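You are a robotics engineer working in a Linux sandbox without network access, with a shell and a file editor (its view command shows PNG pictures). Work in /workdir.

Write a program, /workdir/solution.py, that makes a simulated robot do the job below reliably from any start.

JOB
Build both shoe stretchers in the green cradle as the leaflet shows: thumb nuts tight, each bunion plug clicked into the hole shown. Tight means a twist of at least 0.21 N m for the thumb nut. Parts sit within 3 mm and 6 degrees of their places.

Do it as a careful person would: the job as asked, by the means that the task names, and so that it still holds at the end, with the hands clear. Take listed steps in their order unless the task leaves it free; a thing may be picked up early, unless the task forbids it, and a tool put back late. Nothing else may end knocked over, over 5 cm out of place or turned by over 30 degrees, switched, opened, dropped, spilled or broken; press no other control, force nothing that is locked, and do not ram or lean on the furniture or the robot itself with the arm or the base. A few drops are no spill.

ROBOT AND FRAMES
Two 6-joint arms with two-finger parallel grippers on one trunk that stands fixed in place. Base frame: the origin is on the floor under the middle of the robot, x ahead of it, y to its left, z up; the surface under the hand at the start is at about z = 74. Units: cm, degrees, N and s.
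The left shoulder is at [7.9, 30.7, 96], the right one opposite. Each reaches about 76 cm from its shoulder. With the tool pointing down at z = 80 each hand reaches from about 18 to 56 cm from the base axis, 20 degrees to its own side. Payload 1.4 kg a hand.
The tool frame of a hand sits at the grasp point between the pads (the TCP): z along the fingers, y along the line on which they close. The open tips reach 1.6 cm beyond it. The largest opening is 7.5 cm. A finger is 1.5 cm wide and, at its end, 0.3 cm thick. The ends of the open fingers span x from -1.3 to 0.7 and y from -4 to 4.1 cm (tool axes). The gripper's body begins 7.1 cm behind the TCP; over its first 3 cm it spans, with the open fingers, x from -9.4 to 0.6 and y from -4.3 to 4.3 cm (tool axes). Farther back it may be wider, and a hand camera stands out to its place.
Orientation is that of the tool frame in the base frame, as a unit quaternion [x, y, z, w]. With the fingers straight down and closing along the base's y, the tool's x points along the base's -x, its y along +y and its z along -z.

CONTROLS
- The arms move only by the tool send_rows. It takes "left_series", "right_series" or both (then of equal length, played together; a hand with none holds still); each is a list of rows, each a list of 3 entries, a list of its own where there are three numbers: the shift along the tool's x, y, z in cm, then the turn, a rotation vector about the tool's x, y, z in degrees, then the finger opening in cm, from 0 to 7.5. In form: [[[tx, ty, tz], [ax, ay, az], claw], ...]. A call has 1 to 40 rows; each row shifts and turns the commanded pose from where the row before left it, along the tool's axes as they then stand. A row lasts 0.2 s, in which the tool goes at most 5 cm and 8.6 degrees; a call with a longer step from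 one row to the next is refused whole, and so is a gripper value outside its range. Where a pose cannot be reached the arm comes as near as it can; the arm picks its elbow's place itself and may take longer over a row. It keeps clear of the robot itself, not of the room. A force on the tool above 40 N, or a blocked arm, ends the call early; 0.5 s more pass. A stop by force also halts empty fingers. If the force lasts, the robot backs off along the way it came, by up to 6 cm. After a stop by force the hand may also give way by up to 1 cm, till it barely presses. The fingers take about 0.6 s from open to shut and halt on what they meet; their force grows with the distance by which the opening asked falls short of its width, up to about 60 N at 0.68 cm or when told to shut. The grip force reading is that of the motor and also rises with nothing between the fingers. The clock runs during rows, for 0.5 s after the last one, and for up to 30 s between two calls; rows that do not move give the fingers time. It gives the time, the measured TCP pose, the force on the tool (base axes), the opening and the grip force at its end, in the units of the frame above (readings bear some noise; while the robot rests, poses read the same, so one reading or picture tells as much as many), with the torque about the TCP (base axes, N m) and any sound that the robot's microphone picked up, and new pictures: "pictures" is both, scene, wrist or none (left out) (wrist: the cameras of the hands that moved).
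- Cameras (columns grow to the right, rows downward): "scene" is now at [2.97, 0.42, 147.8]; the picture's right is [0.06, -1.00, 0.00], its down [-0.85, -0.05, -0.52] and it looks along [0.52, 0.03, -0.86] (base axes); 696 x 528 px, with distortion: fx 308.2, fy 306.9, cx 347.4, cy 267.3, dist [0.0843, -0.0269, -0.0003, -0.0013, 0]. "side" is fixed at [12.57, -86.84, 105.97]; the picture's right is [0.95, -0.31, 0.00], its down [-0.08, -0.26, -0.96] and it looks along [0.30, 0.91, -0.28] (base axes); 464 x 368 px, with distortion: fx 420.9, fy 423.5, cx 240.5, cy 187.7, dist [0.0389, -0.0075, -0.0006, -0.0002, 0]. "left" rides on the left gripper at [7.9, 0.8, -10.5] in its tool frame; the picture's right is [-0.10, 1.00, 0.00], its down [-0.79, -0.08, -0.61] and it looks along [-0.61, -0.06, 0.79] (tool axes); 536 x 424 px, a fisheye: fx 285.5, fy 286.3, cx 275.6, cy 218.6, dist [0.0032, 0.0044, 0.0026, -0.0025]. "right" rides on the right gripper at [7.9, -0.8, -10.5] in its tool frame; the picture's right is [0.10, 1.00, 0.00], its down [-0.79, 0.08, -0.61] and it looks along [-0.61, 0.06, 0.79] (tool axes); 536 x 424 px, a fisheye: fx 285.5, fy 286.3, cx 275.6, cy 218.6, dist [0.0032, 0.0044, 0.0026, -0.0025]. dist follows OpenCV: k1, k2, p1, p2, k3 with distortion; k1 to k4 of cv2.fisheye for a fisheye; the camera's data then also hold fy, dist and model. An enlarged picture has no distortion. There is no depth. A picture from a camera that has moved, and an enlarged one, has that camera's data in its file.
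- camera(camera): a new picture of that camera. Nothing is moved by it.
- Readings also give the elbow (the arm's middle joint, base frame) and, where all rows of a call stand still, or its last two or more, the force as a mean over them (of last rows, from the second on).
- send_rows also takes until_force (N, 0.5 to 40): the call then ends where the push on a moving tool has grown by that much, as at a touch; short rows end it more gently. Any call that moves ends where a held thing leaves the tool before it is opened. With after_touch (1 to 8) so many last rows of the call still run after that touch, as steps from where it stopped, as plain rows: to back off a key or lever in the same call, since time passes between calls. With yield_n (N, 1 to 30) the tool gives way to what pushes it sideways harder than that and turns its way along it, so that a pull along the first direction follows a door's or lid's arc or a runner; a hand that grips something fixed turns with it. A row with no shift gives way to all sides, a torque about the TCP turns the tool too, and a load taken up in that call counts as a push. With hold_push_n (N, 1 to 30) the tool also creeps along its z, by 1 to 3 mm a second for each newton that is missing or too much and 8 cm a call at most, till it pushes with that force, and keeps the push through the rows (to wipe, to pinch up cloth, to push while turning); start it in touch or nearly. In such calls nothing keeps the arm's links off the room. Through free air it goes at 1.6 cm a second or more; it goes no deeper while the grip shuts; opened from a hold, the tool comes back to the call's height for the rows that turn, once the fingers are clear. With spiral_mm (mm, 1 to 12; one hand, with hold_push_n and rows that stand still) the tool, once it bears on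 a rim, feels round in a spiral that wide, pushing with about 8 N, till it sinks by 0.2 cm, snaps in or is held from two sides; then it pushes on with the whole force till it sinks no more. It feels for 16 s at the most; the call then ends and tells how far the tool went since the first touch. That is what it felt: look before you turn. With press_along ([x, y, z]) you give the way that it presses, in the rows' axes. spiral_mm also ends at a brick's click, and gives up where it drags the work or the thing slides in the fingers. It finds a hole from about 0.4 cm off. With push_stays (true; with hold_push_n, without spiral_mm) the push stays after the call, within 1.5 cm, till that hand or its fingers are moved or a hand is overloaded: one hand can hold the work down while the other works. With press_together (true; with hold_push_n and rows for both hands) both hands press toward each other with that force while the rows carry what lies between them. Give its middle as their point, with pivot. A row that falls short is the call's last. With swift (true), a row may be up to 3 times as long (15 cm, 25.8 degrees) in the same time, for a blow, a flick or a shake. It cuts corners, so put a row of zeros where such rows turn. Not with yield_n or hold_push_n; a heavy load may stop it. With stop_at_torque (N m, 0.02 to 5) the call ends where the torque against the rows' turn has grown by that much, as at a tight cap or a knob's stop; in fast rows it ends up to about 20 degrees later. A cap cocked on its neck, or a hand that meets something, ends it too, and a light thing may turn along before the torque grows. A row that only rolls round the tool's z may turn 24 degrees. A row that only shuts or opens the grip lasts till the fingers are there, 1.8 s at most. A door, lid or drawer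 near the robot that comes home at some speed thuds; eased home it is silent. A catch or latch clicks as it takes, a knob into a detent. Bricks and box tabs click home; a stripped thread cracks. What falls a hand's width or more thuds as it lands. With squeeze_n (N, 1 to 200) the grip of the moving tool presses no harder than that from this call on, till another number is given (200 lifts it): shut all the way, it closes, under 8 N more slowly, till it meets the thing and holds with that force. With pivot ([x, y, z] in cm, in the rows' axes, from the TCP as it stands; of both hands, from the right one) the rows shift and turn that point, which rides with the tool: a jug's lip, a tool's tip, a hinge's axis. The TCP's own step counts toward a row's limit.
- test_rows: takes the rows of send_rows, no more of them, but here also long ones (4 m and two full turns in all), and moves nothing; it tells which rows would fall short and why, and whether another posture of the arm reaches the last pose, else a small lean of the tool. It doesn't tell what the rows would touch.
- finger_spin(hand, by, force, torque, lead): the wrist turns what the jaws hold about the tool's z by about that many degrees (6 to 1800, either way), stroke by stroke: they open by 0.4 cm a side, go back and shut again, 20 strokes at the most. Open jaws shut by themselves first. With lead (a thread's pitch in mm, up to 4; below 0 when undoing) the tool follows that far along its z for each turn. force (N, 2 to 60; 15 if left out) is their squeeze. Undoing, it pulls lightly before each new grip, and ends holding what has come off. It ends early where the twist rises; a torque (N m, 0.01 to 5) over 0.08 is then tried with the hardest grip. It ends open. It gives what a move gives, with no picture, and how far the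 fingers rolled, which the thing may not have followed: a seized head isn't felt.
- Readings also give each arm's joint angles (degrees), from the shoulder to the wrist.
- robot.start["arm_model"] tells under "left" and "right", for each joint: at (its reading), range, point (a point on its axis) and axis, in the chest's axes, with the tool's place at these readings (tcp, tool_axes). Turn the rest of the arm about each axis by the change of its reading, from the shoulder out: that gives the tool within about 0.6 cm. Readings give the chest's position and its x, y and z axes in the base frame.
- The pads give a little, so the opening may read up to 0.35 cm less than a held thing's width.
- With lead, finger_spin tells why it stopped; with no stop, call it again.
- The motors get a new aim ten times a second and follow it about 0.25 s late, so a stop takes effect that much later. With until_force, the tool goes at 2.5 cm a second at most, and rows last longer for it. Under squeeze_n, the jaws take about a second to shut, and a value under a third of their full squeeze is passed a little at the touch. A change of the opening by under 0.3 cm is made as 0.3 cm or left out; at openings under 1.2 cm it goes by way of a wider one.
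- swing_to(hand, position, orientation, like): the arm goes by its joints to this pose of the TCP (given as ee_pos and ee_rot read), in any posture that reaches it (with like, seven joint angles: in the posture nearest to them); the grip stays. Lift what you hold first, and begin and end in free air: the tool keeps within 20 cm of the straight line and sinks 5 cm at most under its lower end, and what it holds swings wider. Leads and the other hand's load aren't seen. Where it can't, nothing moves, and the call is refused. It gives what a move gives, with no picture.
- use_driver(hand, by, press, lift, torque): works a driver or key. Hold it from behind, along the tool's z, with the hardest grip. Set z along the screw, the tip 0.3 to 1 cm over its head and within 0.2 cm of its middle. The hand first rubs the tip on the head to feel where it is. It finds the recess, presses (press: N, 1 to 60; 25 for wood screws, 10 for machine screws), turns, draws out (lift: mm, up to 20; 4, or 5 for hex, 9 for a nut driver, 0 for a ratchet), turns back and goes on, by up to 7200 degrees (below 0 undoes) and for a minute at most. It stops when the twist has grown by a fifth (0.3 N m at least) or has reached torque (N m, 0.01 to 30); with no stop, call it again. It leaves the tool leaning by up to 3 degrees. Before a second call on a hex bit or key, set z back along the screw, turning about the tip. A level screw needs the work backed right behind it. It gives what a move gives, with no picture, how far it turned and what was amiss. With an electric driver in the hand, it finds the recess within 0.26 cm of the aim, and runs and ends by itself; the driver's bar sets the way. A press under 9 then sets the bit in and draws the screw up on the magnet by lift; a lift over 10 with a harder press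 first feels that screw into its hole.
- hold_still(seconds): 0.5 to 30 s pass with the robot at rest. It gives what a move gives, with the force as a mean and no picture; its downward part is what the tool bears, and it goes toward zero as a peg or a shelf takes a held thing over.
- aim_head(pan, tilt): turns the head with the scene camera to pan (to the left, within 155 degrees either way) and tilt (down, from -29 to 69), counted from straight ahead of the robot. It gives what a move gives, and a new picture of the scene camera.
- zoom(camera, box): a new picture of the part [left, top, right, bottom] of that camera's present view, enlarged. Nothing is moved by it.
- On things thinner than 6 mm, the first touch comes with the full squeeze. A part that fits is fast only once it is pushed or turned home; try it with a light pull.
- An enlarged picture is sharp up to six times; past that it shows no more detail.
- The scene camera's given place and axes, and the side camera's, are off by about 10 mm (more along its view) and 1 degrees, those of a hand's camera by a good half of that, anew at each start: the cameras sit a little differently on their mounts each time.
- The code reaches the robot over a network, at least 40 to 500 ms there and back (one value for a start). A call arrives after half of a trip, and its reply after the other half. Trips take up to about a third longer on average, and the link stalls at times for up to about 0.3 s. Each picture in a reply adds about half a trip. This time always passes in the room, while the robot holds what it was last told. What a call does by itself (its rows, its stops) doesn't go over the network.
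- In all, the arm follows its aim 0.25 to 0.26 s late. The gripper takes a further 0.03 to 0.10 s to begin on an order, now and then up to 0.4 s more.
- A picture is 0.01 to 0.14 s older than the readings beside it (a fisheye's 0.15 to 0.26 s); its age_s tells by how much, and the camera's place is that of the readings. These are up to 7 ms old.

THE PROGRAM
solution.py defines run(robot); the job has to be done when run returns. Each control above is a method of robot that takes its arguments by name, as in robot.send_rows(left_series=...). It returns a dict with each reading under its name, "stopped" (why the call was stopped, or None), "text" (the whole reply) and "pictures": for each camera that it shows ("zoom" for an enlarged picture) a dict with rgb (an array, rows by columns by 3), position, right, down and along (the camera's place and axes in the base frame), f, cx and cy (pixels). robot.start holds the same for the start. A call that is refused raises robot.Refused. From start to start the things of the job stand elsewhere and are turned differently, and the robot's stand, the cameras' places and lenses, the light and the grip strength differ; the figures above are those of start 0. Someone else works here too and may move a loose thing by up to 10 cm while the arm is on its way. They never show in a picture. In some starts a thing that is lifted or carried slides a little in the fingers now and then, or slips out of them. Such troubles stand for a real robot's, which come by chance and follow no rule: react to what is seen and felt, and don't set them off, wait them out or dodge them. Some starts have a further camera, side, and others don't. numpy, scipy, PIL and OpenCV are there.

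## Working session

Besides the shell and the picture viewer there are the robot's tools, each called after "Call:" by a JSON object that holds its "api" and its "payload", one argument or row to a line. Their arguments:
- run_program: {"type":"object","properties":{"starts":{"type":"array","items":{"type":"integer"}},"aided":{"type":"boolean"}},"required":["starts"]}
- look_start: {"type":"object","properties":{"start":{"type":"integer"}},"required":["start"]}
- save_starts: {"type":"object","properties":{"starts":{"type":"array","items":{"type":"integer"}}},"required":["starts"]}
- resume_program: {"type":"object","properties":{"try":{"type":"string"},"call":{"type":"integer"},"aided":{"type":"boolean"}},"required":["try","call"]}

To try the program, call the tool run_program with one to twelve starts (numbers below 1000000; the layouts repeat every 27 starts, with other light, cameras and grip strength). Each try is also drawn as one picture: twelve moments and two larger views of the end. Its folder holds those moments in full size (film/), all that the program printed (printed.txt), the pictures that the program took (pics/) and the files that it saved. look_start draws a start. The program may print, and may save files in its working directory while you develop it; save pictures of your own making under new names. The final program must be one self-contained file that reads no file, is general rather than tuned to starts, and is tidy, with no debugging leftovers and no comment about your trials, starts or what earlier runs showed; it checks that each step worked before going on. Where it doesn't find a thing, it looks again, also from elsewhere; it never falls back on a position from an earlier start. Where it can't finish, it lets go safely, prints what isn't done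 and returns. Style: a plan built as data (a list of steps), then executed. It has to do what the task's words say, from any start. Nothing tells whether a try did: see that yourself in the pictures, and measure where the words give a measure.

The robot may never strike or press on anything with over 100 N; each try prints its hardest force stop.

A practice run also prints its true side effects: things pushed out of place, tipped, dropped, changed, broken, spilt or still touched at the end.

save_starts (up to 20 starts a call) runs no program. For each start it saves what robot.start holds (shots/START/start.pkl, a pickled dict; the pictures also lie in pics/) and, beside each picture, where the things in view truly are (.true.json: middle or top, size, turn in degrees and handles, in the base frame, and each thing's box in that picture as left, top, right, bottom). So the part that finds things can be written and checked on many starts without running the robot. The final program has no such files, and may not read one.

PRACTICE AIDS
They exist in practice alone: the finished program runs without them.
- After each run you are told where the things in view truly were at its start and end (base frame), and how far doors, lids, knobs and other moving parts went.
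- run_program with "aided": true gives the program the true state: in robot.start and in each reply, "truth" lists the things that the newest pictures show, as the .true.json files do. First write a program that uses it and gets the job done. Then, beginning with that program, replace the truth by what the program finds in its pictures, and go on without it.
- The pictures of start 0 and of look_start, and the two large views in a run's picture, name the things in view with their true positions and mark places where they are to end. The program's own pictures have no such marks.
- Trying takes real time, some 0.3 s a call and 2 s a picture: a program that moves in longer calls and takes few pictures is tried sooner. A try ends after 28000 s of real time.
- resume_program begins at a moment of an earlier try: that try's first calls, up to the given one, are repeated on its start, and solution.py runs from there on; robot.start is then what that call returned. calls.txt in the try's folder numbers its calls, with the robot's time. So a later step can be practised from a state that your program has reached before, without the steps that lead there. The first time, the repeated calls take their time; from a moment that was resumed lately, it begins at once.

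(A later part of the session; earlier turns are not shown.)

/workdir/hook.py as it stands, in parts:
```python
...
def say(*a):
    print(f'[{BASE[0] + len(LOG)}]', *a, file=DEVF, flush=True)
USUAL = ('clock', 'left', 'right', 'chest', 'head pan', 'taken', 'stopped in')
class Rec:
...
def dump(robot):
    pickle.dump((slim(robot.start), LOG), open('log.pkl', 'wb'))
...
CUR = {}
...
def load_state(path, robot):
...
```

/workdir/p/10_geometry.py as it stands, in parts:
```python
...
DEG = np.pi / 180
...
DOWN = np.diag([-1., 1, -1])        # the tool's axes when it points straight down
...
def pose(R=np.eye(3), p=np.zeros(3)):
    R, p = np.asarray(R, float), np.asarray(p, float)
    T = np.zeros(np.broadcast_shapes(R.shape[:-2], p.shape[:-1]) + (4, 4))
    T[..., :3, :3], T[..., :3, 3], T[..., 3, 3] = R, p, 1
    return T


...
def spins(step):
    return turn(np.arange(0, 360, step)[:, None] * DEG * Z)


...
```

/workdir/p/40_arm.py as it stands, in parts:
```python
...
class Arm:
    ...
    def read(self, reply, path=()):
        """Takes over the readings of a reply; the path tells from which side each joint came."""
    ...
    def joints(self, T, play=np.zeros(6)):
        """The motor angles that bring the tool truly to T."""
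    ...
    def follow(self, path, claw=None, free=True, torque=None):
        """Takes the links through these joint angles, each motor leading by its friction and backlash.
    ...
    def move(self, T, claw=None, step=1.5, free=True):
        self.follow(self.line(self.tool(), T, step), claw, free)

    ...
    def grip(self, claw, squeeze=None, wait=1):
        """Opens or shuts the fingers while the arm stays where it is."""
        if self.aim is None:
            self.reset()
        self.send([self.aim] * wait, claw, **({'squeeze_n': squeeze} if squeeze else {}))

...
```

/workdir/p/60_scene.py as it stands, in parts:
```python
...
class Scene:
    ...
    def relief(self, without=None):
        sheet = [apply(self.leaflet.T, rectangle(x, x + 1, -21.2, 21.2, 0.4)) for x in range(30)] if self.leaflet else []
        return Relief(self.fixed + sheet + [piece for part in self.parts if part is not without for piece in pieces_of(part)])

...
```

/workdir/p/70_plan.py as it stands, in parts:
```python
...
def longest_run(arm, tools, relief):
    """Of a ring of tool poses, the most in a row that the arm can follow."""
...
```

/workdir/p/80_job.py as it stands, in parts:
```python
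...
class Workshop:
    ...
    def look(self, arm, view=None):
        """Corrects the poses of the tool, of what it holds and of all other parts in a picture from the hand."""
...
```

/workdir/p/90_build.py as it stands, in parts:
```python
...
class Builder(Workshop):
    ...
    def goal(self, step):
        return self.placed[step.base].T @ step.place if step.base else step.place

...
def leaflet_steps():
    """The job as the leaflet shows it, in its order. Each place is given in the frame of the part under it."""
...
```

```bash
cd /workdir; ./sm 031_start0 170 | head -190
```

```text
[369]   SINK 1.78 -> None [-0.26 -0.18 -0.82 -0.71  0.98 -0.21] [-3.1, -1.8, 5.0]
[370] NOTE lengthen right 0.4
[377]   SINK 1.69 -> None [-0.22  0.02 -0.74  0.64  0.43 -0.34] [-4.0, 3.2, 3.4]
[378] NOTE lengthen left 0.43
[379] ===== beech thumb nut clock 594.5
[385]   STROKE 0.2 False -202 tq 0.09 nut [0.03 0.52] tool [-0.05 -0.03  1.26]
[392] stopped send_rows stopped in row 4 (left hand): the torque grew by the amount asked; the commanded pose is now the measured one
[392]   STROKE 0.2 True -3 tq -0.07 nut [0.05 0.45] tool [0.12 0.05 1.3 ]
[399]   STROKE 0.42 False -53 tq 0.07 nut [0.07 0.47] tool [ 0.05 -0.    0.94]
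[405]   STROKE 0.2 False -202 tq 0.11 nut [0.05 0.47] tool [0.06 0.04 1.2 ]
[412]   STROKE 0.2 False -202 tq 0.06 nut [0.06 0.39] tool [-0.05  0.04  0.82]
[419]   STROKE 0.2 False -202 tq 0.06 nut [0.05 0.36] tool [0.15 0.11 1.28]
[426]   STROKE 0.2 False -203 tq 0.05 nut [0.06 0.28] tool [0.01 0.08 0.99]
[431]   STROKE 0.2 False -202 tq 0.09 nut [0.06 0.23] tool [0.02 0.07 1.18]
[436]   STROKE 0.2 False -202 tq 0.08 nut [0.07 0.15] tool [-0.06  0.01  1.25]
[441]   STROKE 0.2 False -202 tq 0.05 nut [0.08 0.11] tool [-0.03 -0.02  1.05]
[446]   STROKE 0.2 False -202 tq 0.07 nut [0.09 0.01] tool [-0.01 -0.02  1.15]
[453] stopped send_rows stopped in row 36 (left hand): the torque grew by the amount asked; the commanded pose is now the measured one
[453]   STROKE 0.2 True -189 tq -0.09 nut [ 0.08 -0.03] tool [-0.14 -0.22  1.25]
[461] stopped send_rows stopped in row 5 (left hand): the torque grew by the amount asked; the commanded pose is now the measured one
[461]   STROKE 0.42 True -2 tq 0.02 nut [ 0.09 -0.08] tool [0.08 0.15 1.38]
[467]   STROKE 0.42 False -53 tq 0.23 nut [ 0.05 -0.02] tool [0.24 0.1  1.24]
[474]   STROKE 0.42 False -52 tq 0.38 nut [ 0.05 -0.05] tool [0.22 0.05 1.25]
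[481]   STROKE 0.42 False -51 tq 0.47 nut [ 0.05 -0.04] tool [0.39 0.11 1.15]
[488] stopped send_rows stopped in row 8 (left hand): the torque grew by the amount asked; the commanded pose is now the measured one
[488]   STROKE 0.42 True -8 tq 0.04 nut [ 0.07 -0.04] tool [0.13 0.22 1.25]
[495]   STROKE 0.42 False -51 tq 0.54 nut [ 0.08 -0.05] tool [0.42 0.16 1.14]
[502]   STROKE 0.42 False -50 tq 0.63 nut [ 0.07 -0.05] tool [0.38 0.11 1.36]
[509]   STROKE 0.42 False -50 tq 0.71 nut [ 0.07 -0.05] tool [0.38 0.08 1.11]
[516]   STROKE 0.42 False -51 tq 0.63 nut [ 0.07 -0.05] tool [0.36 0.07 1.14]
[523] stopped send_rows stopped in row 19 (left hand): the torque grew by the amount asked; the commanded pose is now the measured one
[523]   STROKE 0.42 True -23 tq -0.04 nut [ 0.06 -0.04] tool [0.17 0.09 1.42]
[531] stopped send_rows stopped in row 22 (left hand): the torque grew by the amount asked; the commanded pose is now the measured one
[531]   STROKE 0.42 True -25 tq -0.03 nut [ 0.07 -0.04] tool [0.25 0.17 1.19]
[534] ===== cedar thumb nut clock 1037.6
[540]   STROKE 0.2 False -205 tq 0.07 nut [0.  0.6] tool [-0.02  0.04  0.96]
[547]   STROKE 0.2 False -204 tq 0.05 nut [0.02 0.52] tool [0.06 0.05 1.2 ]
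[554]   STROKE 0.2 False -204 tq 0.04 nut [0.03 0.46] tool [0.   0.03 1.16]
[561]   STROKE 0.2 False -204 tq 0.01 nut [0.01 0.38] tool [-0.03  0.05  1.23]
[567]   STROKE 0.2 False -205 tq 0.08 nut [0.02 0.33] tool [0.12 0.06 1.19]
[574]   STROKE 0.2 False -204 tq 0.06 nut [0.03 0.25] tool [-0.01  0.03  1.32]
[581]   STROKE 0.2 False -204 tq 0.05 nut [0.03 0.2 ] tool [-0.04  0.1   1.36]
[588]   STROKE 0.2 False -205 tq 0.01 nut [0.04 0.15] tool [-0.02  0.14  1.38]
[594]   STROKE 0.2 False -205 tq 0.08 nut [0.02 0.1 ] tool [-0.06  0.11  1.31]
[600]   STROKE 0.2 False -205 tq 0.11 nut [0.02 0.04] tool [-0.02  0.15  1.28]
[607] stopped send_rows stopped in row 4 (left hand): the torque grew by the amount asked; the commanded pose is now the measured one
[607]   STROKE 0.2 True -11 tq -0.08 nut [ 0.01 -0.  ] tool [0.15 0.17 1.43]
[614]   STROKE 0.42 False -53 tq 0.22 nut [0.01 0.04] tool [ 0.32 -0.01  1.09]
[619]   STROKE 0.42 False -53 tq 0.17 nut [0.01 0.02] tool [ 0.4  -0.02  1.21]
[626]   STROKE 0.42 False -53 tq 0.31 nut [0.01 0.03] tool [ 0.31 -0.09  0.96]
[633]   STROKE 0.42 False -52 tq 0.44 nut [0.02 0.03] tool [ 0.36 -0.08  0.96]
[640]   STROKE 0.42 False -52 tq 0.49 nut [0.01 0.01] tool [ 0.44 -0.06  0.96]
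[647]   STROKE 0.42 False -52 tq 0.55 nut [ 0.02 -0.01] tool [ 0.5  -0.08  0.97]
[654] stopped send_rows stopped in row 16 (left hand): the torque grew by the amount asked; the commanded pose is now the measured one
[654]   STROKE 0.42 True -17 tq 0.01 nut [ 0.04 -0.  ] tool [ 0.08 -0.17  0.93]
[662]   STROKE 0.42 False -50 tq 0.68 nut [ 0.04 -0.02] tool [0.43 0.01 1.27]
[667]   STROKE 0.42 False -51 tq 0.77 nut [ 0.02 -0.02] tool [ 0.51 -0.04  1.27]
[674]   STROKE 0.42 False -51 tq 0.6 nut [ 0.01 -0.01] tool [ 0.43 -0.05  0.83]
[681]   STROKE 0.42 False -51 tq 0.51 nut [ 0.02 -0.01] tool [ 0.43 -0.04  0.85]
[688]   STROKE 0.42 False -51 tq 0.51 nut [0.01 0.  ] tool [ 0.46 -0.05  0.97]
[695]   STROKE 0.42 False -52 tq 0.47 nut [0.02 0.02] tool [ 0.44 -0.13  0.79]
[697] NOTE TROUBLE the thumb nut does not come tight | screw < do
[709]   STROKE 0.2 False -201 tq 0.64 nut [ 0.03 -0.01] tool [-0.15 -0.02  1.21]
[716]   STROKE 0.2 False -200 tq 0.69 nut [ 0.03 -0.  ] tool [-0.25  0.    1.08]
[722]   STROKE 0.2 False -201 tq 0.68 nut [ 0.03 -0.02] tool [-0.22 -0.02  1.14]
[729]   STROKE 0.2 False -201 tq 0.61 nut [ 0.04 -0.01] tool [-0.23  0.05  1.2 ]
[736]   STROKE 0.2 False -201 tq 0.64 nut [0.02 0.01] tool [-0.25  0.1   1.16]
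[743]   STROKE 0.2 False -202 tq 0.52 nut [ 0.03 -0.  ] tool [-0.29  0.03  1.07]
[750] stopped send_rows stopped in row 4 (left hand): the torque grew by the amount asked; the commanded pose is now the measured one
[750]   STROKE 0.2 True -3 tq -0.14 nut [ 0.04 -0.01] tool [0.14 0.25 1.19]
[757]   STROKE 0.42 False -52 tq 0.32 nut [ 0.04 -0.01] tool [0.28 0.02 1.18]
[764]   STROKE 0.42 False -52 tq 0.35 nut [0.02 0.02] tool [ 0.27 -0.01  1.09]
[771]   STROKE 0.42 False -52 tq 0.32 nut [0.02 0.02] tool [0.36 0.03 0.83]
[778]   STROKE 0.42 False -53 tq 0.42 nut [0.02 0.03] tool [ 0.36 -0.02  0.8 ]
[785]   STROKE 0.42 False -52 tq 0.4 nut [0.02 0.02] tool [0.4  0.01 0.72]
[792] stopped send_rows stopped in row 6 (left hand): the torque grew by the amount asked; the commanded pose is now the measured one
[792]   STROKE 0.42 True -4 tq 0.11 nut [0.02 0.01] tool [ 0.06 -0.13  0.86]
[799]   STROKE 0.42 False -52 tq 0.44 nut [ 0.03 -0.01] tool [ 0.33 -0.04  1.13]
[806]   STROKE 0.42 False -52 tq 0.41 nut [ 0.03 -0.  ] tool [ 0.3  -0.    0.94]
[813]   STROKE 0.42 False -52 tq 0.47 nut [ 0.05 -0.  ] tool [ 0.52 -0.03  0.81]
[820] stopped send_rows stopped in row 8 (left hand): the torque grew by the amount asked; the commanded pose is now the measured one
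[820]   STROKE 0.42 True -8 tq 0.07 nut [0.05 0.01] tool [0.1  0.07 0.8 ]
[828]   STROKE 0.42 False -51 tq 0.45 nut [ 0.05 -0.01] tool [ 0.32 -0.02  1.15]
[835] stopped send_rows stopped in row 11 (left hand): the torque grew by the amount asked; the commanded pose is now the measured one
[835]   STROKE 0.42 True -11 tq 0.1 nut [ 0.06 -0.02] tool [0.2  0.14 0.98]
[842]   STROKE 0.42 False -51 tq 0.51 nut [ 0.06 -0.03] tool [0.33 0.02 1.15]
[849]   STROKE 0.42 False -51 tq 0.54 nut [ 0.06 -0.02] tool [ 0.35 -0.01  1.21]
[856]   STROKE 0.42 False -51 tq 0.54 nut [ 0.06 -0.01] tool [ 0.36 -0.05  1.01]
[863]   STROKE 0.42 False -53 tq 0.24 nut [ 0.06 -0.01] tool [ 0.28 -0.05  0.73]
[870]   STROKE 0.42 False -53 tq 0.27 nut [ 0.07 -0.04] tool [ 0.44 -0.06  0.74]
[872] NOTE TROUBLE the thumb nut does not come tight | screw < do
[884] stopped send_rows stopped in row 3 (left hand): the torque grew by the amount asked; the commanded pose is now the measured one
[884]   STROKE 0.2 True -1 tq -0.18 nut [ 0.06 -0.07] tool [0.18 0.1  1.47]
[891] stopped send_rows stopped in row 4 (left hand): the torque grew by the amount asked; the commanded pose is now the measured one
[891]   STROKE 0.42 True -1 tq 0.03 nut [ 0.1 -0.1] tool [0.09 0.17 1.23]
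[897] stopped send_rows stopped in row 18 (left hand): the torque grew by the amount asked; the commanded pose is now the measured one
[897]   STROKE 0.42 True -21 tq 0.07 nut [0.04 0.01] tool [0.16 0.1  1.4 ]
[900] ===== small bunion plug in the left beech toe half clock 1981.3
[907] examined small bunion p [ -3.8  -45.27   0.01] tilt  89.8 yaw -131.7 m 0.55 n 202
[907] pick small bunion p [ -3.8  -45.27   0.01] tilt  89.8 yaw -131.7 m 0.55 n 202 right final price 12.3 lean 30 60 mid [0.  0.  0.8]
s7 s3 [937]   SINK 1.5 -> None [-0.13 -0.21 -1.06 -0.63  0.79  0.  ] [-8.0, -5.6, 1.2]
[939]   PUSH 4 -> None [ 0.12  0.09  0.05  0.27 -0.36  0.02] [7.1, 5.4, 0.0]
[940]   PUSH 10 -> None [ 0.   -0.04 -0.04 -0.14  0.12 -0.05] [-6.4, -6.4, 1.6]
[941]   PUSH 16 -> None [ 0.04  0.02  0.03  0.06 -0.06  0.  ] [-1.6, -0.8, 1.8]
[942] stopped send_rows stopped in row 11 (right hand): the arm was blocked (hand on something outside); the commanded pose is now the measured one
[942] TEXT send_rows stops so far: 1
[942]   PUSH 22 -> stopped in row 11 (right hand): the arm was blocked (hand on something outside); the commanded pose is now the measured one [-0.04 -0.01 -0.45  1.   -1
[943] TEXT swing_to stops so far: 1
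[944] TEXT send_rows stops so far: 1
[945] TEXT send_rows stops so far: 1
[946] let go small bunion p [12.49  8.24  5.04] tilt   0.7 yaw  151.4 m 0.78 n 38 [0.09 0.06]
[947] TEXT send_rows stops so far: 1
[948] TEXT send_rows stops so far: 1
[950] TEXT send_rows stops so far: 1
[952] TEXT send_rows stops so far: 1
[953] TEXT send_rows stops so far: 1
[954] TEXT send_rows stops so far: 1
[955] TEXT send_rows stops so far: 1
[956] TEXT send_rows stops so far: 1
s5 [957] TEXT send_rows stops so far: 1
[957]   SINK 0.75 -> None [-0.19  0.02 -0.21  0.1   0.5  -0.03] [-4.5, 1.4, 2.3]
[958] TEXT send_rows stops so far: 1
[958]   PUSH 10 -> None [ 0.05 -0.02 -0.02 -0.06  0.03  0.1 ] [-6.0, 1.5, 1.6]
[959] TEXT send_rows stops so far: 1
[959]   PUSH 16 -> None [ 0.06 -0.    0.   -0.07  0.01  0.1 ] [-3.8, 0.8, 2.3]
[960] TEXT send_rows heard: snap | stops so far: 1
[960]   PUSH 22 -> None [-0.03  0.02 -0.06  0.08  0.05  0.03] [4.8, -0.6, 3.3]
[961] TEXT send_rows stops so far: 1
[962] ===== small bunion plug in the left cedar toe half clock 2101.5
[963] TEXT send_rows stops so far: 1
[964] TEXT send_rows stops so far: 1
[967] TEXT send_rows stops so far: 1
[969] examined small bunion p [-14.82 -45.39  -0.05] tilt  90.5 yaw  160.5 m 0.60 n 179
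[969] pick small bunion p [-14.82 -45.39  -0.05] tilt  90.5 yaw  160.5 m 0.60 n 179 right STAGE [ -4.5 -25.2   0.8] price 18.5 lean 1 0 mid [0.  0.  0.3]
[970] TEXT send_rows stops so far: 1
[972] TEXT send_rows stops so far: 1
[974] TEXT send_rows stops so far: 1
[976] TEXT send_rows stops so far: 1
[977] TEXT send_rows stops so far: 1
[979] TEXT send_rows stops so far: 1
[981] TEXT send_rows stops so far: 1
[982] TEXT send_rows stops so far: 1
[983] TEXT send_rows stops so far: 1
[984] let go small bunion p [ -4.55 -25.5    0.61] tilt  91.5 yaw  -89.4 m 0.80 n 41 [26.11 -3.24]
[985] TEXT send_rows stops so far: 1
[988] TEXT send_rows stops so far: 1
[990] examined small bunion p [ -4.6  -25.43   0.81] tilt  90.4 yaw  -90.7 m 0.57 n 202
[990] pick small bunion p [ -4.6  -25.43   0.81] tilt  90.4 yaw  -90.7 m 0.57 n 202 right final price 4.5 lean 30 60 mid [0.  0.  0.8]
[991] TEXT send_rows stops so far: 1
[993] TEXT send_rows stops so far: 1
[995] TEXT send_rows stops so far: 1
[997] TEXT send_rows stops so far: 1
[999] TEXT send_rows stops so far: 1
[1000] TEXT send_rows stops so far: 1
[1002] TEXT send_rows stops so far: 1
[1004] TEXT send_rows stops so far: 1
[1006] TEXT send_rows stops so far: 1
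[1007] TEXT send_rows stops so far: 1
[1008] TEXT send_rows stops so far: 1
[1009] TEXT send_rows stops so far: 1
s4 [1011] TEXT send_rows stops so far: 1
[1012] TEXT send_rows stops so far: 1
s2 [1013] TEXT send_rows stops so far: 1
[1013]   SINK 1.31 -> None [-0.11 -0.08 -0.81 -0.5   0.33 -0.16] [-0.3, -0.3, 2.0]
[1015] TEXT send_rows stops so far: 1
[1017] TEXT send_rows stops so far: 1
[1019] TEXT send_rows stops so far: 1
[1020] TEXT send_rows stops so far: 1
[1021] TEXT send_rows stops so far: 1
s3 [1023] TEXT send_rows stops so far: 1
s1 [1024] TEXT send_rows stops so far: 1
[1024]   SINK 1.52 -> None [ 0.02  0.01 -0.05 -0.08 -0.03  0.06] [-4.0, -1.4, 4.2]
[1026] TEXT send_rows stops so far: 1
[1028] TEXT send_rows stops so far: 1
[1030] TEXT send_rows stops so far: 1
[1031] TEXT send_rows stops so far: 1
[1032] TEXT send_rows stops so far: 1
[1033] TEXT send_rows stops so far: 1
[1034] TEXT send_rows stops so far: 1
[1035] TEXT send_rows stops so far: 1
[1036] TEXT send_rows stops so far: 1
[1037] TEXT send_rows stops so far: 1
[1038] TEXT send_rows stops so far: 1
[1039] TEXT send_rows stops so far: 1
s10 [1041] TEXT send_rows stops so far: 1
[1042] TEXT send_rows stops so far: 1
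[1043] TEXT send_rows stops so far: 1
[1044] TEXT send_rows stops so far: 1
[1045] TEXT send_rows stops so far: 1
[1046] TEXT send_rows stops so far: 1
```

```bash
cd /workdir && sed -i "s/'taken', 'stopped in')/'taken', 'stopped in', 'stops so far')/" hook.py && grep -v -E "TEXT [a-z_]+ stops so far" runs/031_start0/dev.txt | awk -F'[][]' '$2>=1000' | grep -vE "^\[[0-9]+\]   look . corr [^h]*$" | cut -c1-250 | sed -E 's/corr \[[^]]*\] b [0-9.\/]+ //' | head -150
```

```text
[1001]   look r held m 0.68/51 vs grasp [-0.03 -0.02  0.02  0.02  0.04 -0.04]
[1001] picked width 1.48 vs plan [-0.03 -0.02  0.1   0.02  0.04 -0.04]
[1003]   look r held m 0.46/50 vs grasp [-0.04 -0.01 -0.02 -0.03 -0.03  0.05] miss [ 0.06  0.02  2.88  0.02  0.53 -0.  ]
[1005]   look r held m 0.33/50 vs grasp [-0.05 -0.01 -0.03 -0.    0.04  0.01] miss [-0.08  0.14  1.38 -0.02  0.18 -0.  ]
[1009]   settle 4 moves; seats [-0.01  0.03  0.16] bend 70
[1010]   look r held m 0.28/50 vs grasp [-0.04 -0.   -0.03  0.    0.14 -0.  ] miss [ 0.06 -0.11  1.03 -0.12 -0.24  0.  ]
[1012]   settle 2 moves; seats [ 0.04 -0.03  0.21] bend 71
[1013]   SINK 1.31 -> None [-0.11 -0.08 -0.81 -0.5   0.33 -0.16] [-0.3, -0.3, 2.0]
[1014]   look r held m 0.12/7 vs grasp [0. 0. 0. 0. 0. 0.] miss [-0.13 -0.1   0.59 -0.16  0.01  0.  ]
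[1016]   look r held m 0.20/41 vs grasp [0. 0. 0. 0. 0. 0.] miss [-0.17 -0.21  2.71 -3.39  2.87 -0.  ]
[1018]   look r held m 0.00/6 vs grasp [ 0. -0.  0. -0. -0.  0.] miss [-0.1  -0.14  1.35 -0.04  0.19 -0.  ]
[1021]   settle 3 moves; seats [0.06 0.05 0.36] bend 75
[1022]   look r held m 0.00/0 vs grasp [ 0. -0.  0. -0.  0. -0.] miss [ 0.05 -0.01  1.21  1.32 -1.36  0.  ]
[1023]   settle 1 moves; seats [0.08 0.04 0.42] bend 75
[1024]   SINK 1.52 -> None [ 0.02  0.01 -0.05 -0.08 -0.03  0.06] [-4.0, -1.4, 4.2]
[1025]   look r held m 0.00/0 vs grasp [-0. -0.  0. -0.  0.  0.] miss [ 0.09 -0.05  1.18  1.27 -1.31  0.  ]
[1027]   look r held m 0.20/41 vs grasp [-0.01  0.01 -0.01  0.01  0.14 -0.01] miss [ 0.05 -0.26  2.43  0.42 -0.8   0.  ]
[1029]   look r held m 0.26/32 vs grasp [-0.02  0.01 -0.02 -0.04 -0.02  0.08] miss [ 0.28 -0.23  2.    0.1  -0.43  0.  ]
[1039]   settle 10 moves; seats [0.54 0.25 1.03] bend 72
[1040]   look r held m 0.00/5 vs grasp [ 0. -0.  0.  0. -0. -0.] miss [ 0.57  0.45  1.94  0.33 -0.72  0.  ]
[1050]   settle 10 moves; seats [0.67 0.07 0.99] bend 72
[1051]   SINK 2.09 -> None [ 0.03  0.02 -0.1  -0.06 -0.26  0.12] [-1.7, -0.3, 9.0]
[1052]   look r held m 0.00/4 vs grasp [-0. -0.  0.  0. -0. -0.] miss [ 0.71  0.27  1.92 -0.69 -0.74  0.  ]
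[1054]   look r held m 0.23/40 vs grasp [ 0.    0.01 -0.01 -0.    0.34  0.02] miss [ 0.39 -0.34  1.99 -2.34  1.59 -0.  ]
[1056]   look r held m 0.24/41 vs grasp [-0.    0.01 -0.01  0.    0.31  0.01] miss [ 0.56 -0.41  1.96 -0.71 -0.79  0.  ]
[1066]   settle 10 moves; seats [ 0.52 -0.07  1.09] bend 74
[1067]   look r held m 0.13/12 vs grasp [-0.02 -0.   -0.02  0.02  0.15 -0.03] miss [ 0.44  0.16  1.95 -0.03 -2.34  0.  ]
[1077]   settle 10 moves; seats [0.6  0.24 1.  ] bend 74
[1078]   SINK 2.1 -> None [ 0.06  0.05 -0.17 -0.02 -0.46 -0.04] [-5.1, -1.4, 9.5]
[1079]   look r held m 0.00/8 vs grasp [-0. -0.  0. -0. -0.  0.] miss [ 0.7   0.42  1.87  0.77 -3.5   0.  ]
[1081]   look r held m 0.33/37 vs grasp [0. 0. 0. 0. 0. 0.] miss [ 0.4   0.01  1.87 -6.62  4.8  -0.  ]
[1083]   look r held m 0.00/0 vs grasp [ 0. -0.  0.  0. -0.  0.] miss [ 0.31 -0.17  1.86  0.2  -0.57  0.  ]
[1093]   settle 10 moves; seats [0.25 0.16 0.85] bend 81
[1094]   look r held m 0.00/0 vs grasp [ 0. -0.  0.  0. -0.  0.] miss [ 0.15  0.35  1.68  0.23 -2.58  0.  ]
[1104]   settle 10 moves; seats [0.35 0.03 0.82] bend 81
[1105]   SINK 1.92 -> None [-0.02  0.01 -0.06 -0.17 -0.02  0.07] [-5.1, -1.3, 10.7]
[1106]   look r held m 0.00/0 vs grasp [ 0. -0.  0. -0.  0.  0.] miss [ 0.26  0.19  1.68  0.53 -2.31  0.  ]
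[1108]   look r held m 0.00/0 vs grasp [ 0. -0.  0.  0.  0. -0.] miss [ 0.27 -0.04  1.79 -1.54 -1.39  0.  ]
[1110]   look r held m 0.00/0 vs grasp [ 0. -0.  0.  0.  0.  0.] miss [ 0.17 -0.12  1.83 -0.46 -1.53  0.  ]
[1120]   settle 10 moves; seats [0.35 0.04 0.8 ] bend 83
[1121]   look r held m 0.00/0 vs grasp [ 0. -0.  0.  0.  0. -0.] miss [ 0.37  0.09  1.79  0.78 -2.2   0.  ]
[1131]   settle 10 moves; seats [0.28 0.1  0.85] bend 83
[1132]   SINK 1.95 -> None [ 0.01 -0.03 -0.08 -0.12  0.16 -0.02] [-2.7, -0.5, 12.2]
[1133]   look r held m 0.00/0 vs grasp [ 0. -0.  0. -0. -0. -0.] miss [ 0.23  0.1   1.76  1.07 -1.79  0.  ]
[1135]   look r held m 0.00/0 vs grasp [ 0. -0.  0.  0. -0. -0.] miss [-0.2  -0.32  1.81 -0.74 -0.49  0.  ]
[1137]   look r held m 0.00/0 vs grasp [ 0. -0.  0. -0. -0.  0.] miss [ 0.24 -0.07  1.85 -0.01 -0.65  0.  ]
[1145]   settle 8 moves; seats [0.13 0.04 0.51] bend 81
[1146]   look r held m 0.00/0 vs grasp [ 0. -0.  0. -0. -0.  0.] miss [ 0.23  0.05  1.28 -0.25  0.3  -0.  ]
[1150]   settle 4 moves; seats [0.11 0.04 0.63] bend 82
[1151]   SINK 1.73 -> None [ 0.06  0.01 -0.46 -0.04 -0.09 -0.02] [-3.7, -1.8, 7.9]
[1152]   look r held m 0.00/0 vs grasp [ 0. -0.  0. -0. -0.  0.] miss [ 0.27  0.02  1.08 -0.46  0.3  -0.  ]
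[1154]   look r held m 0.00/0 vs grasp [ 0. -0.  0. -0.  0.  0.] miss [ 0.09 -0.18  1.81 -1.33  0.68 -0.  ]
[1156]   look r held m 0.00/0 vs grasp [ 0. -0.  0. -0. -0. -0.] miss [-0.02 -0.23  1.41  0.29 -0.26  0.  ]
[1166]   settle 10 moves; seats [0.19 0.1  0.22] bend 81
[1167]   look r held m 0.00/0 vs grasp [ 0. -0.  0. -0. -0. -0.] miss [ 0.31 -0.02  1.07 -0.69  0.21  0.  ]
[1172]   settle 5 moves; seats [0.1  0.03 0.4 ] bend 81
[1173]   SINK 1.5 -> None [ 0.03  0.1  -0.26 -0.   -0.03 -0.13] [-6.2, -3.5, 10.9]
[1174]   look r held m 0.00/0 vs grasp [ 0. -0.  0.  0. -0. -0.] miss [ 0.33  0.14  1.04 -0.7   0.31  0.  ]
[1175] NOTE TROUBLE the small bunion plug does not go in | insert < bring < do
[1180]   look r held m 0.55/43 vs grasp [ 0.  0.  0. -0.  0.  0.]
[1184] let go small bunion p [ -7.01 -24.84   0.46] tilt  93.2 yaw  -89.4 m 0.68 n 47 [26.88 -3.35]
[1193] examined small bunion p [ -7.01 -24.86   0.82] tilt  90.4 yaw  -91.0 m 0.62 n 209
[1193] pick small bunion p [ -7.01 -24.86   0.82] tilt  90.4 yaw  -91.0 m 0.62 n 209 right STAGE [-10.21 -16.42   0.8 ] price 13.9 lean 10 10 mid [0.  0.  0.5]
[1206]   look r held m 0.81/28 vs grasp [ 0.11 -0.01  0.09  0.01 -0.46 -0.03]
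[1206] picked width 1.48 vs plan [ 0.1  -0.01  0.06  0.01 -0.72 -0.03]
[1208]   look r held m 0.81/28 vs grasp [ 0.11 -0.01  0.09  0.02 -0.67 -0.13]
[1212] let go small bunion p [-10.77 -16.63   0.6 ] tilt  90.5 yaw -165.0 m 0.80 n 37 [24.54 -3.27]
[1218] examined small bunion p [-10.92 -16.58   0.81] tilt  91.3 yaw -166.9 m 0.46 n 194
[1218] pick small bunion p [-10.92 -16.58   0.81] tilt  91.3 yaw -166.9 m 0.46 n 194 left final price 5.0 lean 31 60 mid [0.  0.  0.8]
[1231]   look l held m 0.68/42 vs grasp [ 0.07  0.    0.05 -0.02  0.55  0.04]
[1231] picked width 1.48 vs plan [-0.03  0.    0.08 -0.02  0.47  0.04]
[1234]   look l held m 0.41/49 vs grasp [ 0.04  0.    0.02  0.02  0.16 -0.04] miss [ 0.3   0.89  2.49  0.26  0.19 -0.  ]
[1236]   look l held m 0.32/42 vs grasp [0. 0. 0. 0. 0. 0.] miss [ 0.02  0.14  1.35  0.38 -0.04 -0.  ]
[1238]   settle 2 moves; seats [ 0.11 -0.09  0.43] bend 74
[1239]   look l held m 0.24/42 vs grasp [ 0.01  0.    0.01 -0.02  0.14  0.03] miss [ 0.15  0.03  1.22  0.56 -0.65  0.  ]
[1242]   settle 3 moves; seats [ 0.02 -0.05  0.22] bend 74
[1243]   SINK 1.32 -> None [-0.04  0.09 -0.84  0.7   0.11 -0.2 ] [-1.6, 1.5, 2.2]
[1244]   look l held m 0.34/21 vs grasp [0. 0. 0. 0. 0. 0.] miss [ 0.01  0.16  0.02 -0.01 -1.49  0.  ]
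[1245]   PUSH 4 -> None [ 0.03 -0.03  0.03 -0.02 -0.04 -0.02] [1.3, -0.5, 1.6]
[1246]   PUSH 10 -> None [-0.01 -0.   -0.    0.15  0.07  0.03] [-0.9, 1.1, 1.6]
[1247] TEXT send_rows heard: snap | stops so far: 1
[1247]   PUSH 16 -> None [ 0.01 -0.   -0.13 -0.12  0.08  0.02] [-0.1, 0.6, 1.6]
[1250] let go small bunion p [12.16 -4.28  4.9 ] tilt   1.2 yaw  177.1 m 0.82 n 25 [ 0.12 -0.08]
[1250] ===== small bunion plug in the right beech toe half clock 2548.2
[1256] examined small bunion p [-12.61  42.67   0.75] tilt  32.4 yaw  -32.2 m 0.46 n 147
[1256] pick small bunion p [-12.61  42.67   0.75] tilt  32.4 yaw  -32.2 m 0.46 n 147 left final price 1.7 lean 2 30 mid [0.  0.  0.8]
[1266] let go small bunion p [-12.48  42.77   0.59] tilt  32.5 yaw  -32.6 m 0.56 n 30 [42.39 -5.14]
[1266] NOTE TROUBLE the fingers missed the small bunion plug | pick < bring < do
[1278] examined small bunion p [-12.54  42.56   0.86] tilt  90.4 yaw   75.3 m 0.60 n 231
[1278] pick small bunion p [-12.54  42.56   0.86] tilt  90.4 yaw   75.3 m 0.60 n 231 left STAGE [-7.58 16.21  0.8 ] price 15.3 lean 10 5 mid [0.  0.  0.3]
[1287]   look l held m 0.78/37 vs grasp [-0.14  0.07 -0.05  0.22  0.    0.06]
[1287] picked width 2.11 vs plan [-0.26  0.07 -0.02  0.22  0.    0.06]
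[1289]   look l held m 0.79/37 vs grasp [-0.13  0.07 -0.06  0.24  0.    0.03]
[1293] let go small bunion p [-7.48 16.49  0.65] tilt  91.5 yaw   74.7 m 0.79 n 41 [16.15 -4.12]
[1299] examined small bunion p [-7.55 16.54  0.82] tilt  90.2 yaw   75.7 m 0.54 n 199
[1299] pick small bunion p [-7.55 16.54  0.82] tilt  90.2 yaw   75.7 m 0.54 n 199 left final price 4.0 lean 25 65 mid [0.  0.  0.8]
[1310]   look l held m 0.68/47 vs grasp [ 0.01 -0.    0.04 -0.01 -0.55  0.02]
[1310] picked width 1.48 vs plan [-0.04 -0.    0.02 -0.01 -0.25  0.02]
[1313]   look l held m 0.44/48 vs grasp [ 0.04  0.    0.04 -0.    0.19  0.  ] miss [-0.4   0.11  2.28  1.29  1.27  0.  ]
[1315]   look l held m 0.35/48 vs grasp [ 0.05 -0.    0.05  0.01 -0.03 -0.01] miss [ 0.25 -0.17  1.76 -0.46 -0.33 -0.  ]
[1320]   settle 5 moves; seats [ 0.08 -0.04  0.25] bend 83
[1321]   look l held m 0.24/48 vs grasp [ 0.05 -0.    0.04  0.01 -0.03 -0.02] miss [ 0.16 -0.03  1.09 -0.71 -0.3  -0.  ]
[1324]   settle 3 moves; seats [ 0.12 -0.02  0.54] bend 83
[1325]   SINK 1.64 -> None [-0.18  0.1  -1.01 -0.05  1.    0.05] [0.4, -0.1, 2.1]
[1326]   look l held m 0.44/10 vs grasp [ 0.  0.  0. -0.  0. -0.] miss [-0.12  0.12  0.27 -0.39  0.98  0.  ]
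[1327]   PUSH 4 -> None [ 0.01  0.05 -0.23  0.22  0.23  0.05] [-1.2, -0.3, 2.1]
[1328]   PUSH 10 -> None [-0.    0.01 -0.02  0.01  0.08 -0.05] [-3.9, 0.1, 1.9]
[1329]   PUSH 16 -> None [ 0.01  0.   -0.04 -0.08 -0.17  0.02] [-1.8, 0.0, 2.2]
[1330]   PUSH 22 -> None [-0.   -0.01 -0.04 -0.03  0.07 -0.05] [-3.9, 0.3, 2.3]
[1333] let go small bunion p [3.81 4.03 5.99] tilt   1.7 yaw  -29.7 m 0.76 n 37 [0.08 0.1 ]
[1343]   settle 6 moves; seats [ 0.1  -0.03  0.51] bend 68
[1344]   SINK 1.01 -> None [-0.21  0.07 -0.48  0.25  0.72 -0.02] [-5.2, 2.9, 2.3]
[1345]   PUSH 10 -> None [ 0.07 -0.05  0.02  0.05  0.21  0.23] [4.2, -2.3, 3.5]
[1346] TEXT send_rows heard: snap | stops so far: 1
[1346]   PUSH 16 -> None [-0.06  0.06 -0.14  0.06  0.1   0.08] [1.2, -1.3, 3.8]
[1348] ===== small bunion plug in the right cedar toe half clock 2711.7
[1354] examined small bunion p [19.9  23.18  0.24] tilt 154.2 yaw -153.5 m 0.60 n 207
[1354] NOTE TROUBLE neither hand can get at the small bunion plug | plan < leg < bring < do
[1366] examined small bunion p [19.9  23.18  0.24] tilt 152.4 yaw -159.0 m 0.56 n 203
[1366] NOTE TROUBLE neither hand can get at the small bunion plug | plan < leg < bring < do
[1378] examined small bunion p [19.88 23.16  0.23] tilt 153.8 yaw -155.9 m 0.56 n 216
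[1378] NOTE TROUBLE neither hand can get at the small bunion plug | plan < leg < bring < do
[1390] examined small bunion p [19.87 23.16  0.22] tilt 153.7 yaw -155.1 m 0.56 n 232
[1390] NOTE TROUBLE neither hand can get at the small bunion plug | plan < leg < bring < do
[1402] examined small bunion p [19.94 23.18  0.26] tilt 151.7 yaw -161.4 m 0.57 n 200
[1402] NOTE TROUBLE neither hand can get at the small bunion plug | plan < leg < bring < do
[1414] examined small bunion p [19.89 23.17  0.23] tilt 153.5 yaw -157.8 m 0.58 n 213
[1414] NOTE TROUBLE neither hand can get at the small bunion plug | plan < leg < bring < do
[1426] examined small bunion p [19.91 23.16  0.23] tilt 154.0 yaw -154.3 m 0.60 n 208
[1426] NOTE TROUBLE neither hand can get at the small bunion plug | plan < leg < bring < do
[1438] examined small bunion p [19.91 23.16  0.22] tilt 153.9 yaw -154.5 m 0.57 n 216
[1438] NOTE TROUBLE neither hand can get at the small bunion plug | plan < leg < bring < do
[1438] Traceback (most recent call last):
    for step in steps[8:]: b.do(step)
```

```bash
cd /workdir && python3 - <<'E'
import cv2,numpy as np
a=[cv2.imread(f'/workdir/runs/031_start0/v/{n:04d}.jpg') for n in (1003,1014,1040,1244)]
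cv2.imwrite('/workdir/viz/m.png',np.vstack([np.hstack(a[:2]),np.hstack(a[2:])]))
E
ls runs/031_start0/film; ls runs/031_start0/st
```

```text
00_559s.png
01_664s.png
02_786s.png
03_878s.png
04_1026s.png
05_1212s.png
06_1423s.png
07_1666s.png
08_1944s.png
09_2161s.png
10_2522s.png
11_2834s.png
1250.pkl
1348.pkl
379.pkl
534.pkl
900.pkl
962.pkl
```

View /workdir/viz/m.png

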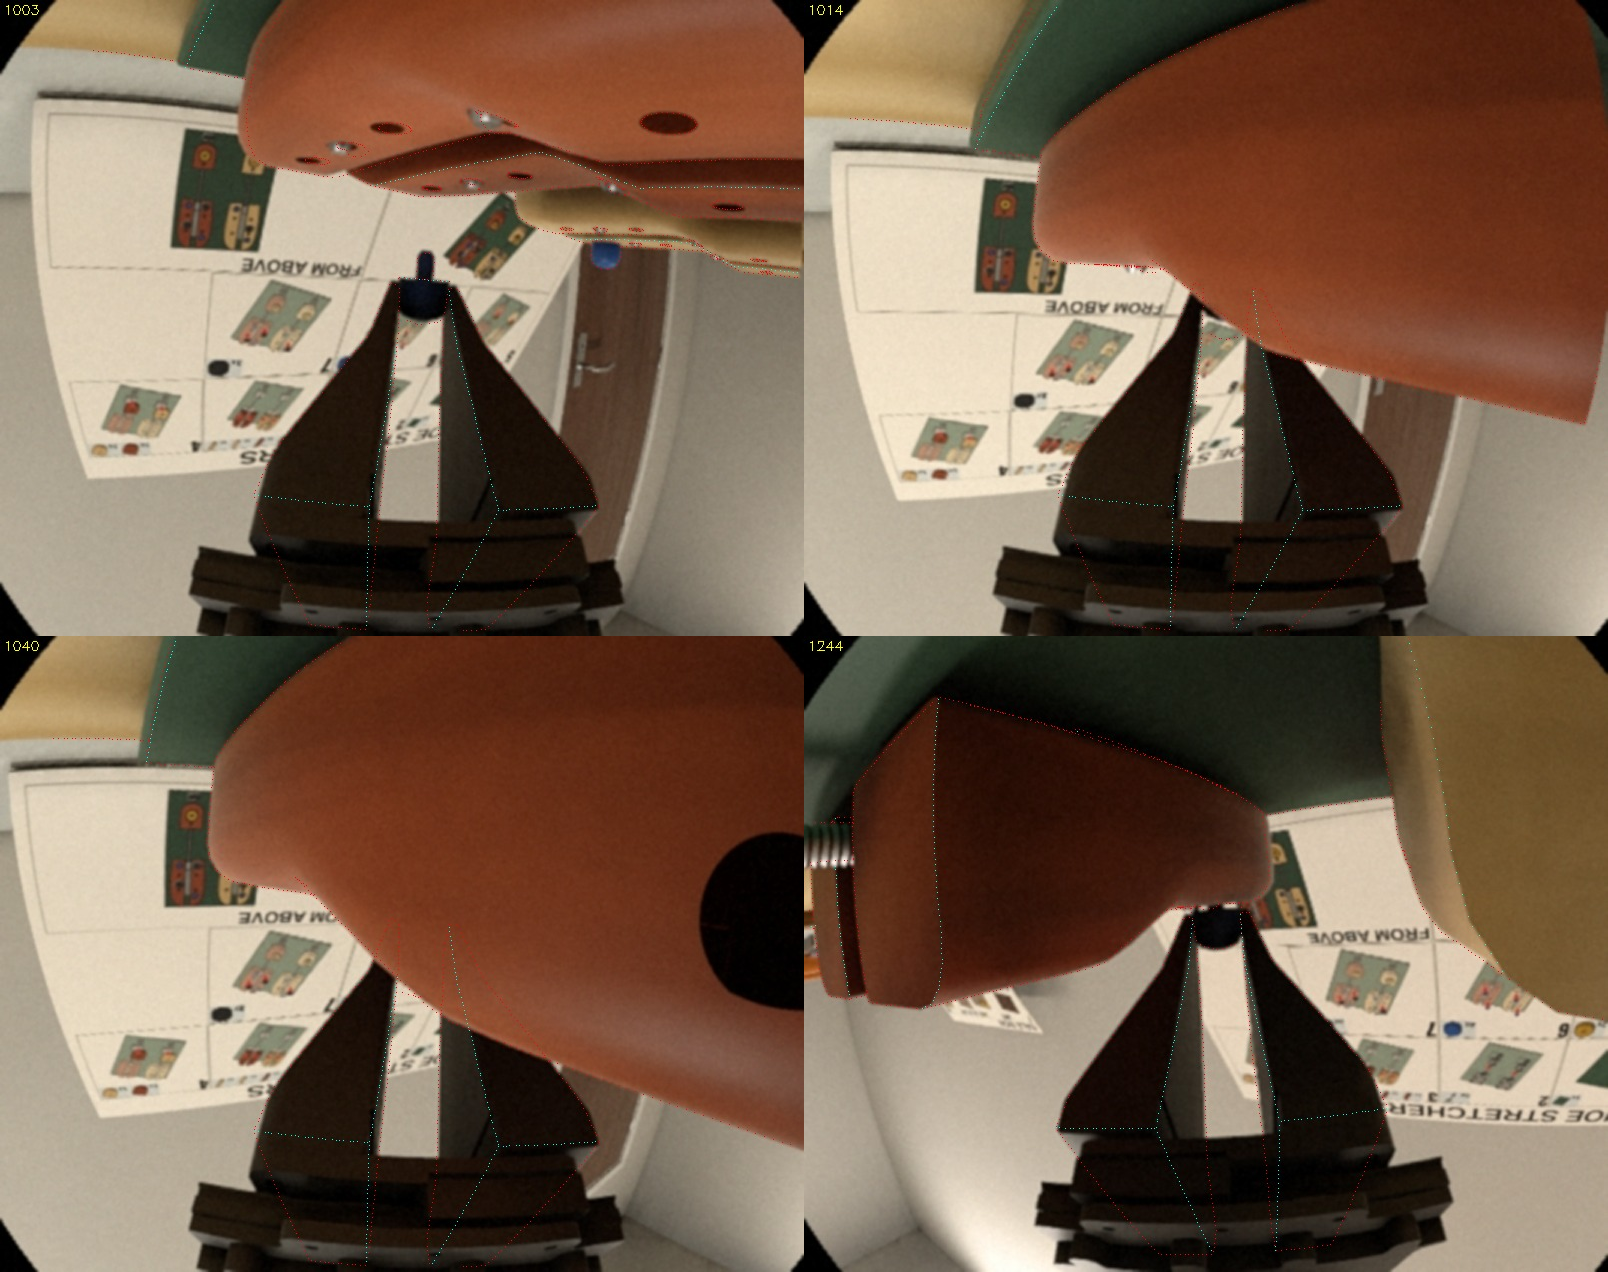

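```bash
cd /workdir && cat > e13.py <<'E'
def run(robot):
    robot = Rec(robot)
    try:
        steps = leaflet_steps(); b = load_state('/workdir/runs/031_start0/st/379.pkl', robot); BASE[0] = 448
        step = CUR['step'] = steps[8]; CUR['b'] = b; arm = b.arms[0]; nut = b.placed[step.name]
        arm.read(robot.start); arm.aim = None; arm.claw = arm.width; b.parked.discard(arm)
        nut.T[2, 3] = b.goal(step)[2, 3] + .02
        ring = lambda up, R: pose(R, nut.T[:3, 3] + up * Z - R @ (0.15, 0, 1.15))
        R = spins(6)[::-1] @ DOWN; R = R[longest_run(arm, ring(0, R), b.scene.relief(nut))]
        def true():
            r = robot.camera(camera='left'); return [(t['centre'][2], t.get('turn', t.get('turned'))) if 0 else {k: v for k, v in t.items() if k in ('centre', 'turn_deg', 'turn', 'yaw', 'yaw_deg')} for t in r['truth'] if t['name'] == 'thumb nut' and t['centre'][1] > 5]
        arm.grip(4.2, wait=2); b.look(arm)
        say('NOTE keys', [t for t in robot.camera(camera='left')['truth'] if t['name'] == 'thumb nut'])
        for squeeze, span in ((35, 12), (35, 12), (35, 12), (35, 12), (35, 12), (35, 12), (35, 12), (60, 12), (60, 12)):
            arm.move(ring(.4, R[4]), free=False); b.look(arm); arm.move(ring(.1, R[4]), step=.6, free=False)
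            arm.grip(0, squeeze, 5); q = arm.q[5]; out = []
            say('NOTE grip', squeeze, arm.width, true())
            for k in range(4, 4 + span, 3):
                arm.follow([arm.joints(T) for T in ring(-.05, R[k + 1:k + 4])], free=False)
                say('NOTE   turned', round((arm.q[5] - q) / DEG), 'tq', arm.reply['left_wrist_torque'][2], 'lead', round((arm.aim - arm.q - arm.bias)[5] / DEG, 2), arm.reply['left_ft_force'], true() if k >= span else '')
            arm.grip(4.2, wait=2)
    except Exception:
        say(traceback.format_exc()); print(traceback.format_exc()[-300:])
    dump(robot)
E
./mk e13.py; sed -n 445,450p runs/031_start0/calls.txt | cut -c1-150
```

```text
445 808.5 s send_rows
446 819.6 s send_rows
447 820.8 s send_rows
448 829.1 s send_rows
449 829.2 s camera
450 830.4 s send_rows
```

Call:
{"api": "resume_program", "payload": {
  "try": "031_start0",
  "call": 448,
  "aided": true
}}

```text
start 0: the program ran to its end; ended at 958 s after 103 calls; force stops 0; side effects: none; picture: runs/032_start0/film.png
truly, at the start (base frame, cm): stretcher spindle middle [50.0, 23.0, 78.1], turned 0.0 degrees; left beech toe half middle [58.1, 38.9, 76.7], turned 0.0 degrees; right beech toe half middle [58.1, 31.2, 76.7], turned 0.0 degrees; beech heel block middle [37.1, 31.6, 76.3], turned 113.0 degrees; stretcher spindle middle [50.0, -14.0, 78.1], turned 0.0 degrees; left cedar toe half middle [58.1, -22.1, 76.7], turned 0.0 degrees; right cedar toe half middle [58.1, -29.8, 76.7], turned 0.0 degrees; cedar heel block middle [44.9, -28.2, 76.3], turned 180.0 degrees; thumb nut middle [57.6, 47.8, 75.8], turned -92.0 degrees; thumb nut middle [31.5, -32.1, 75.0], turned -165.0 degrees; small bunion plug middle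 [70.6, 27.5, 75.1], turned -8.0 degrees; small bunion plug middle [37.9, 46.9, 75.7], turned -17.0 degrees; small bunion plug middle [46.7, -40.8, 74.8], turned -131.0 degrees; small bunion plug middle [35.6, -41.0, 74.8], turned -109.0 degrees; large bunion plug middle [41.3, 41.4, 76.0], turned -60.0 degrees; large bunion plug middle [37.2, -34.3, 76.0], turned 93.0 degrees
truly, at the end (base frame, cm): stretcher spindle middle [49.1, 10.7, 79.5], turned 0.0 degrees; left beech toe half middle [59.2, 13.2, 78.7], turned 0.0 degrees; right beech toe half middle [59.2, 8.1, 78.7], turned -1.0 degrees; beech heel block middle [41.3, 10.7, 79.9], turned 0.0 degrees; stretcher spindle middle [48.9, -1.6, 79.5], turned 0.0 degrees; left cedar toe half middle [59.1, 0.9, 78.7], turned 0.0 degrees; right cedar toe half middle [59.1, -4.2, 78.7], turned 0.0 degrees; cedar heel block middle [41.2, -1.7, 79.9], turned 0.0 degrees; thumb nut middle [41.0, -1.6, 82.8], turned 109.0 degrees; thumb nut middle [41.2, 10.8, 82.2], turned 149.0 degrees; small bunion plug middle [70.6, 27.5, 75.1], turned -8.0 degrees; small bunion plug middle [37.9, 46.9, 75.7], turned -17.0 degrees; small bunion plug middle [46.7, -40.8, 74.8], turned -131.0 degrees; small bunion plug middle [35.6, -41.0, 74.8], turned -109.0 degrees; large bunion plug middle [41.3, 41.4, 76.0], turned -60.0 degrees; large bunion plug middle [37.2, -34.3, 76.0], turned 93.0 degrees
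```

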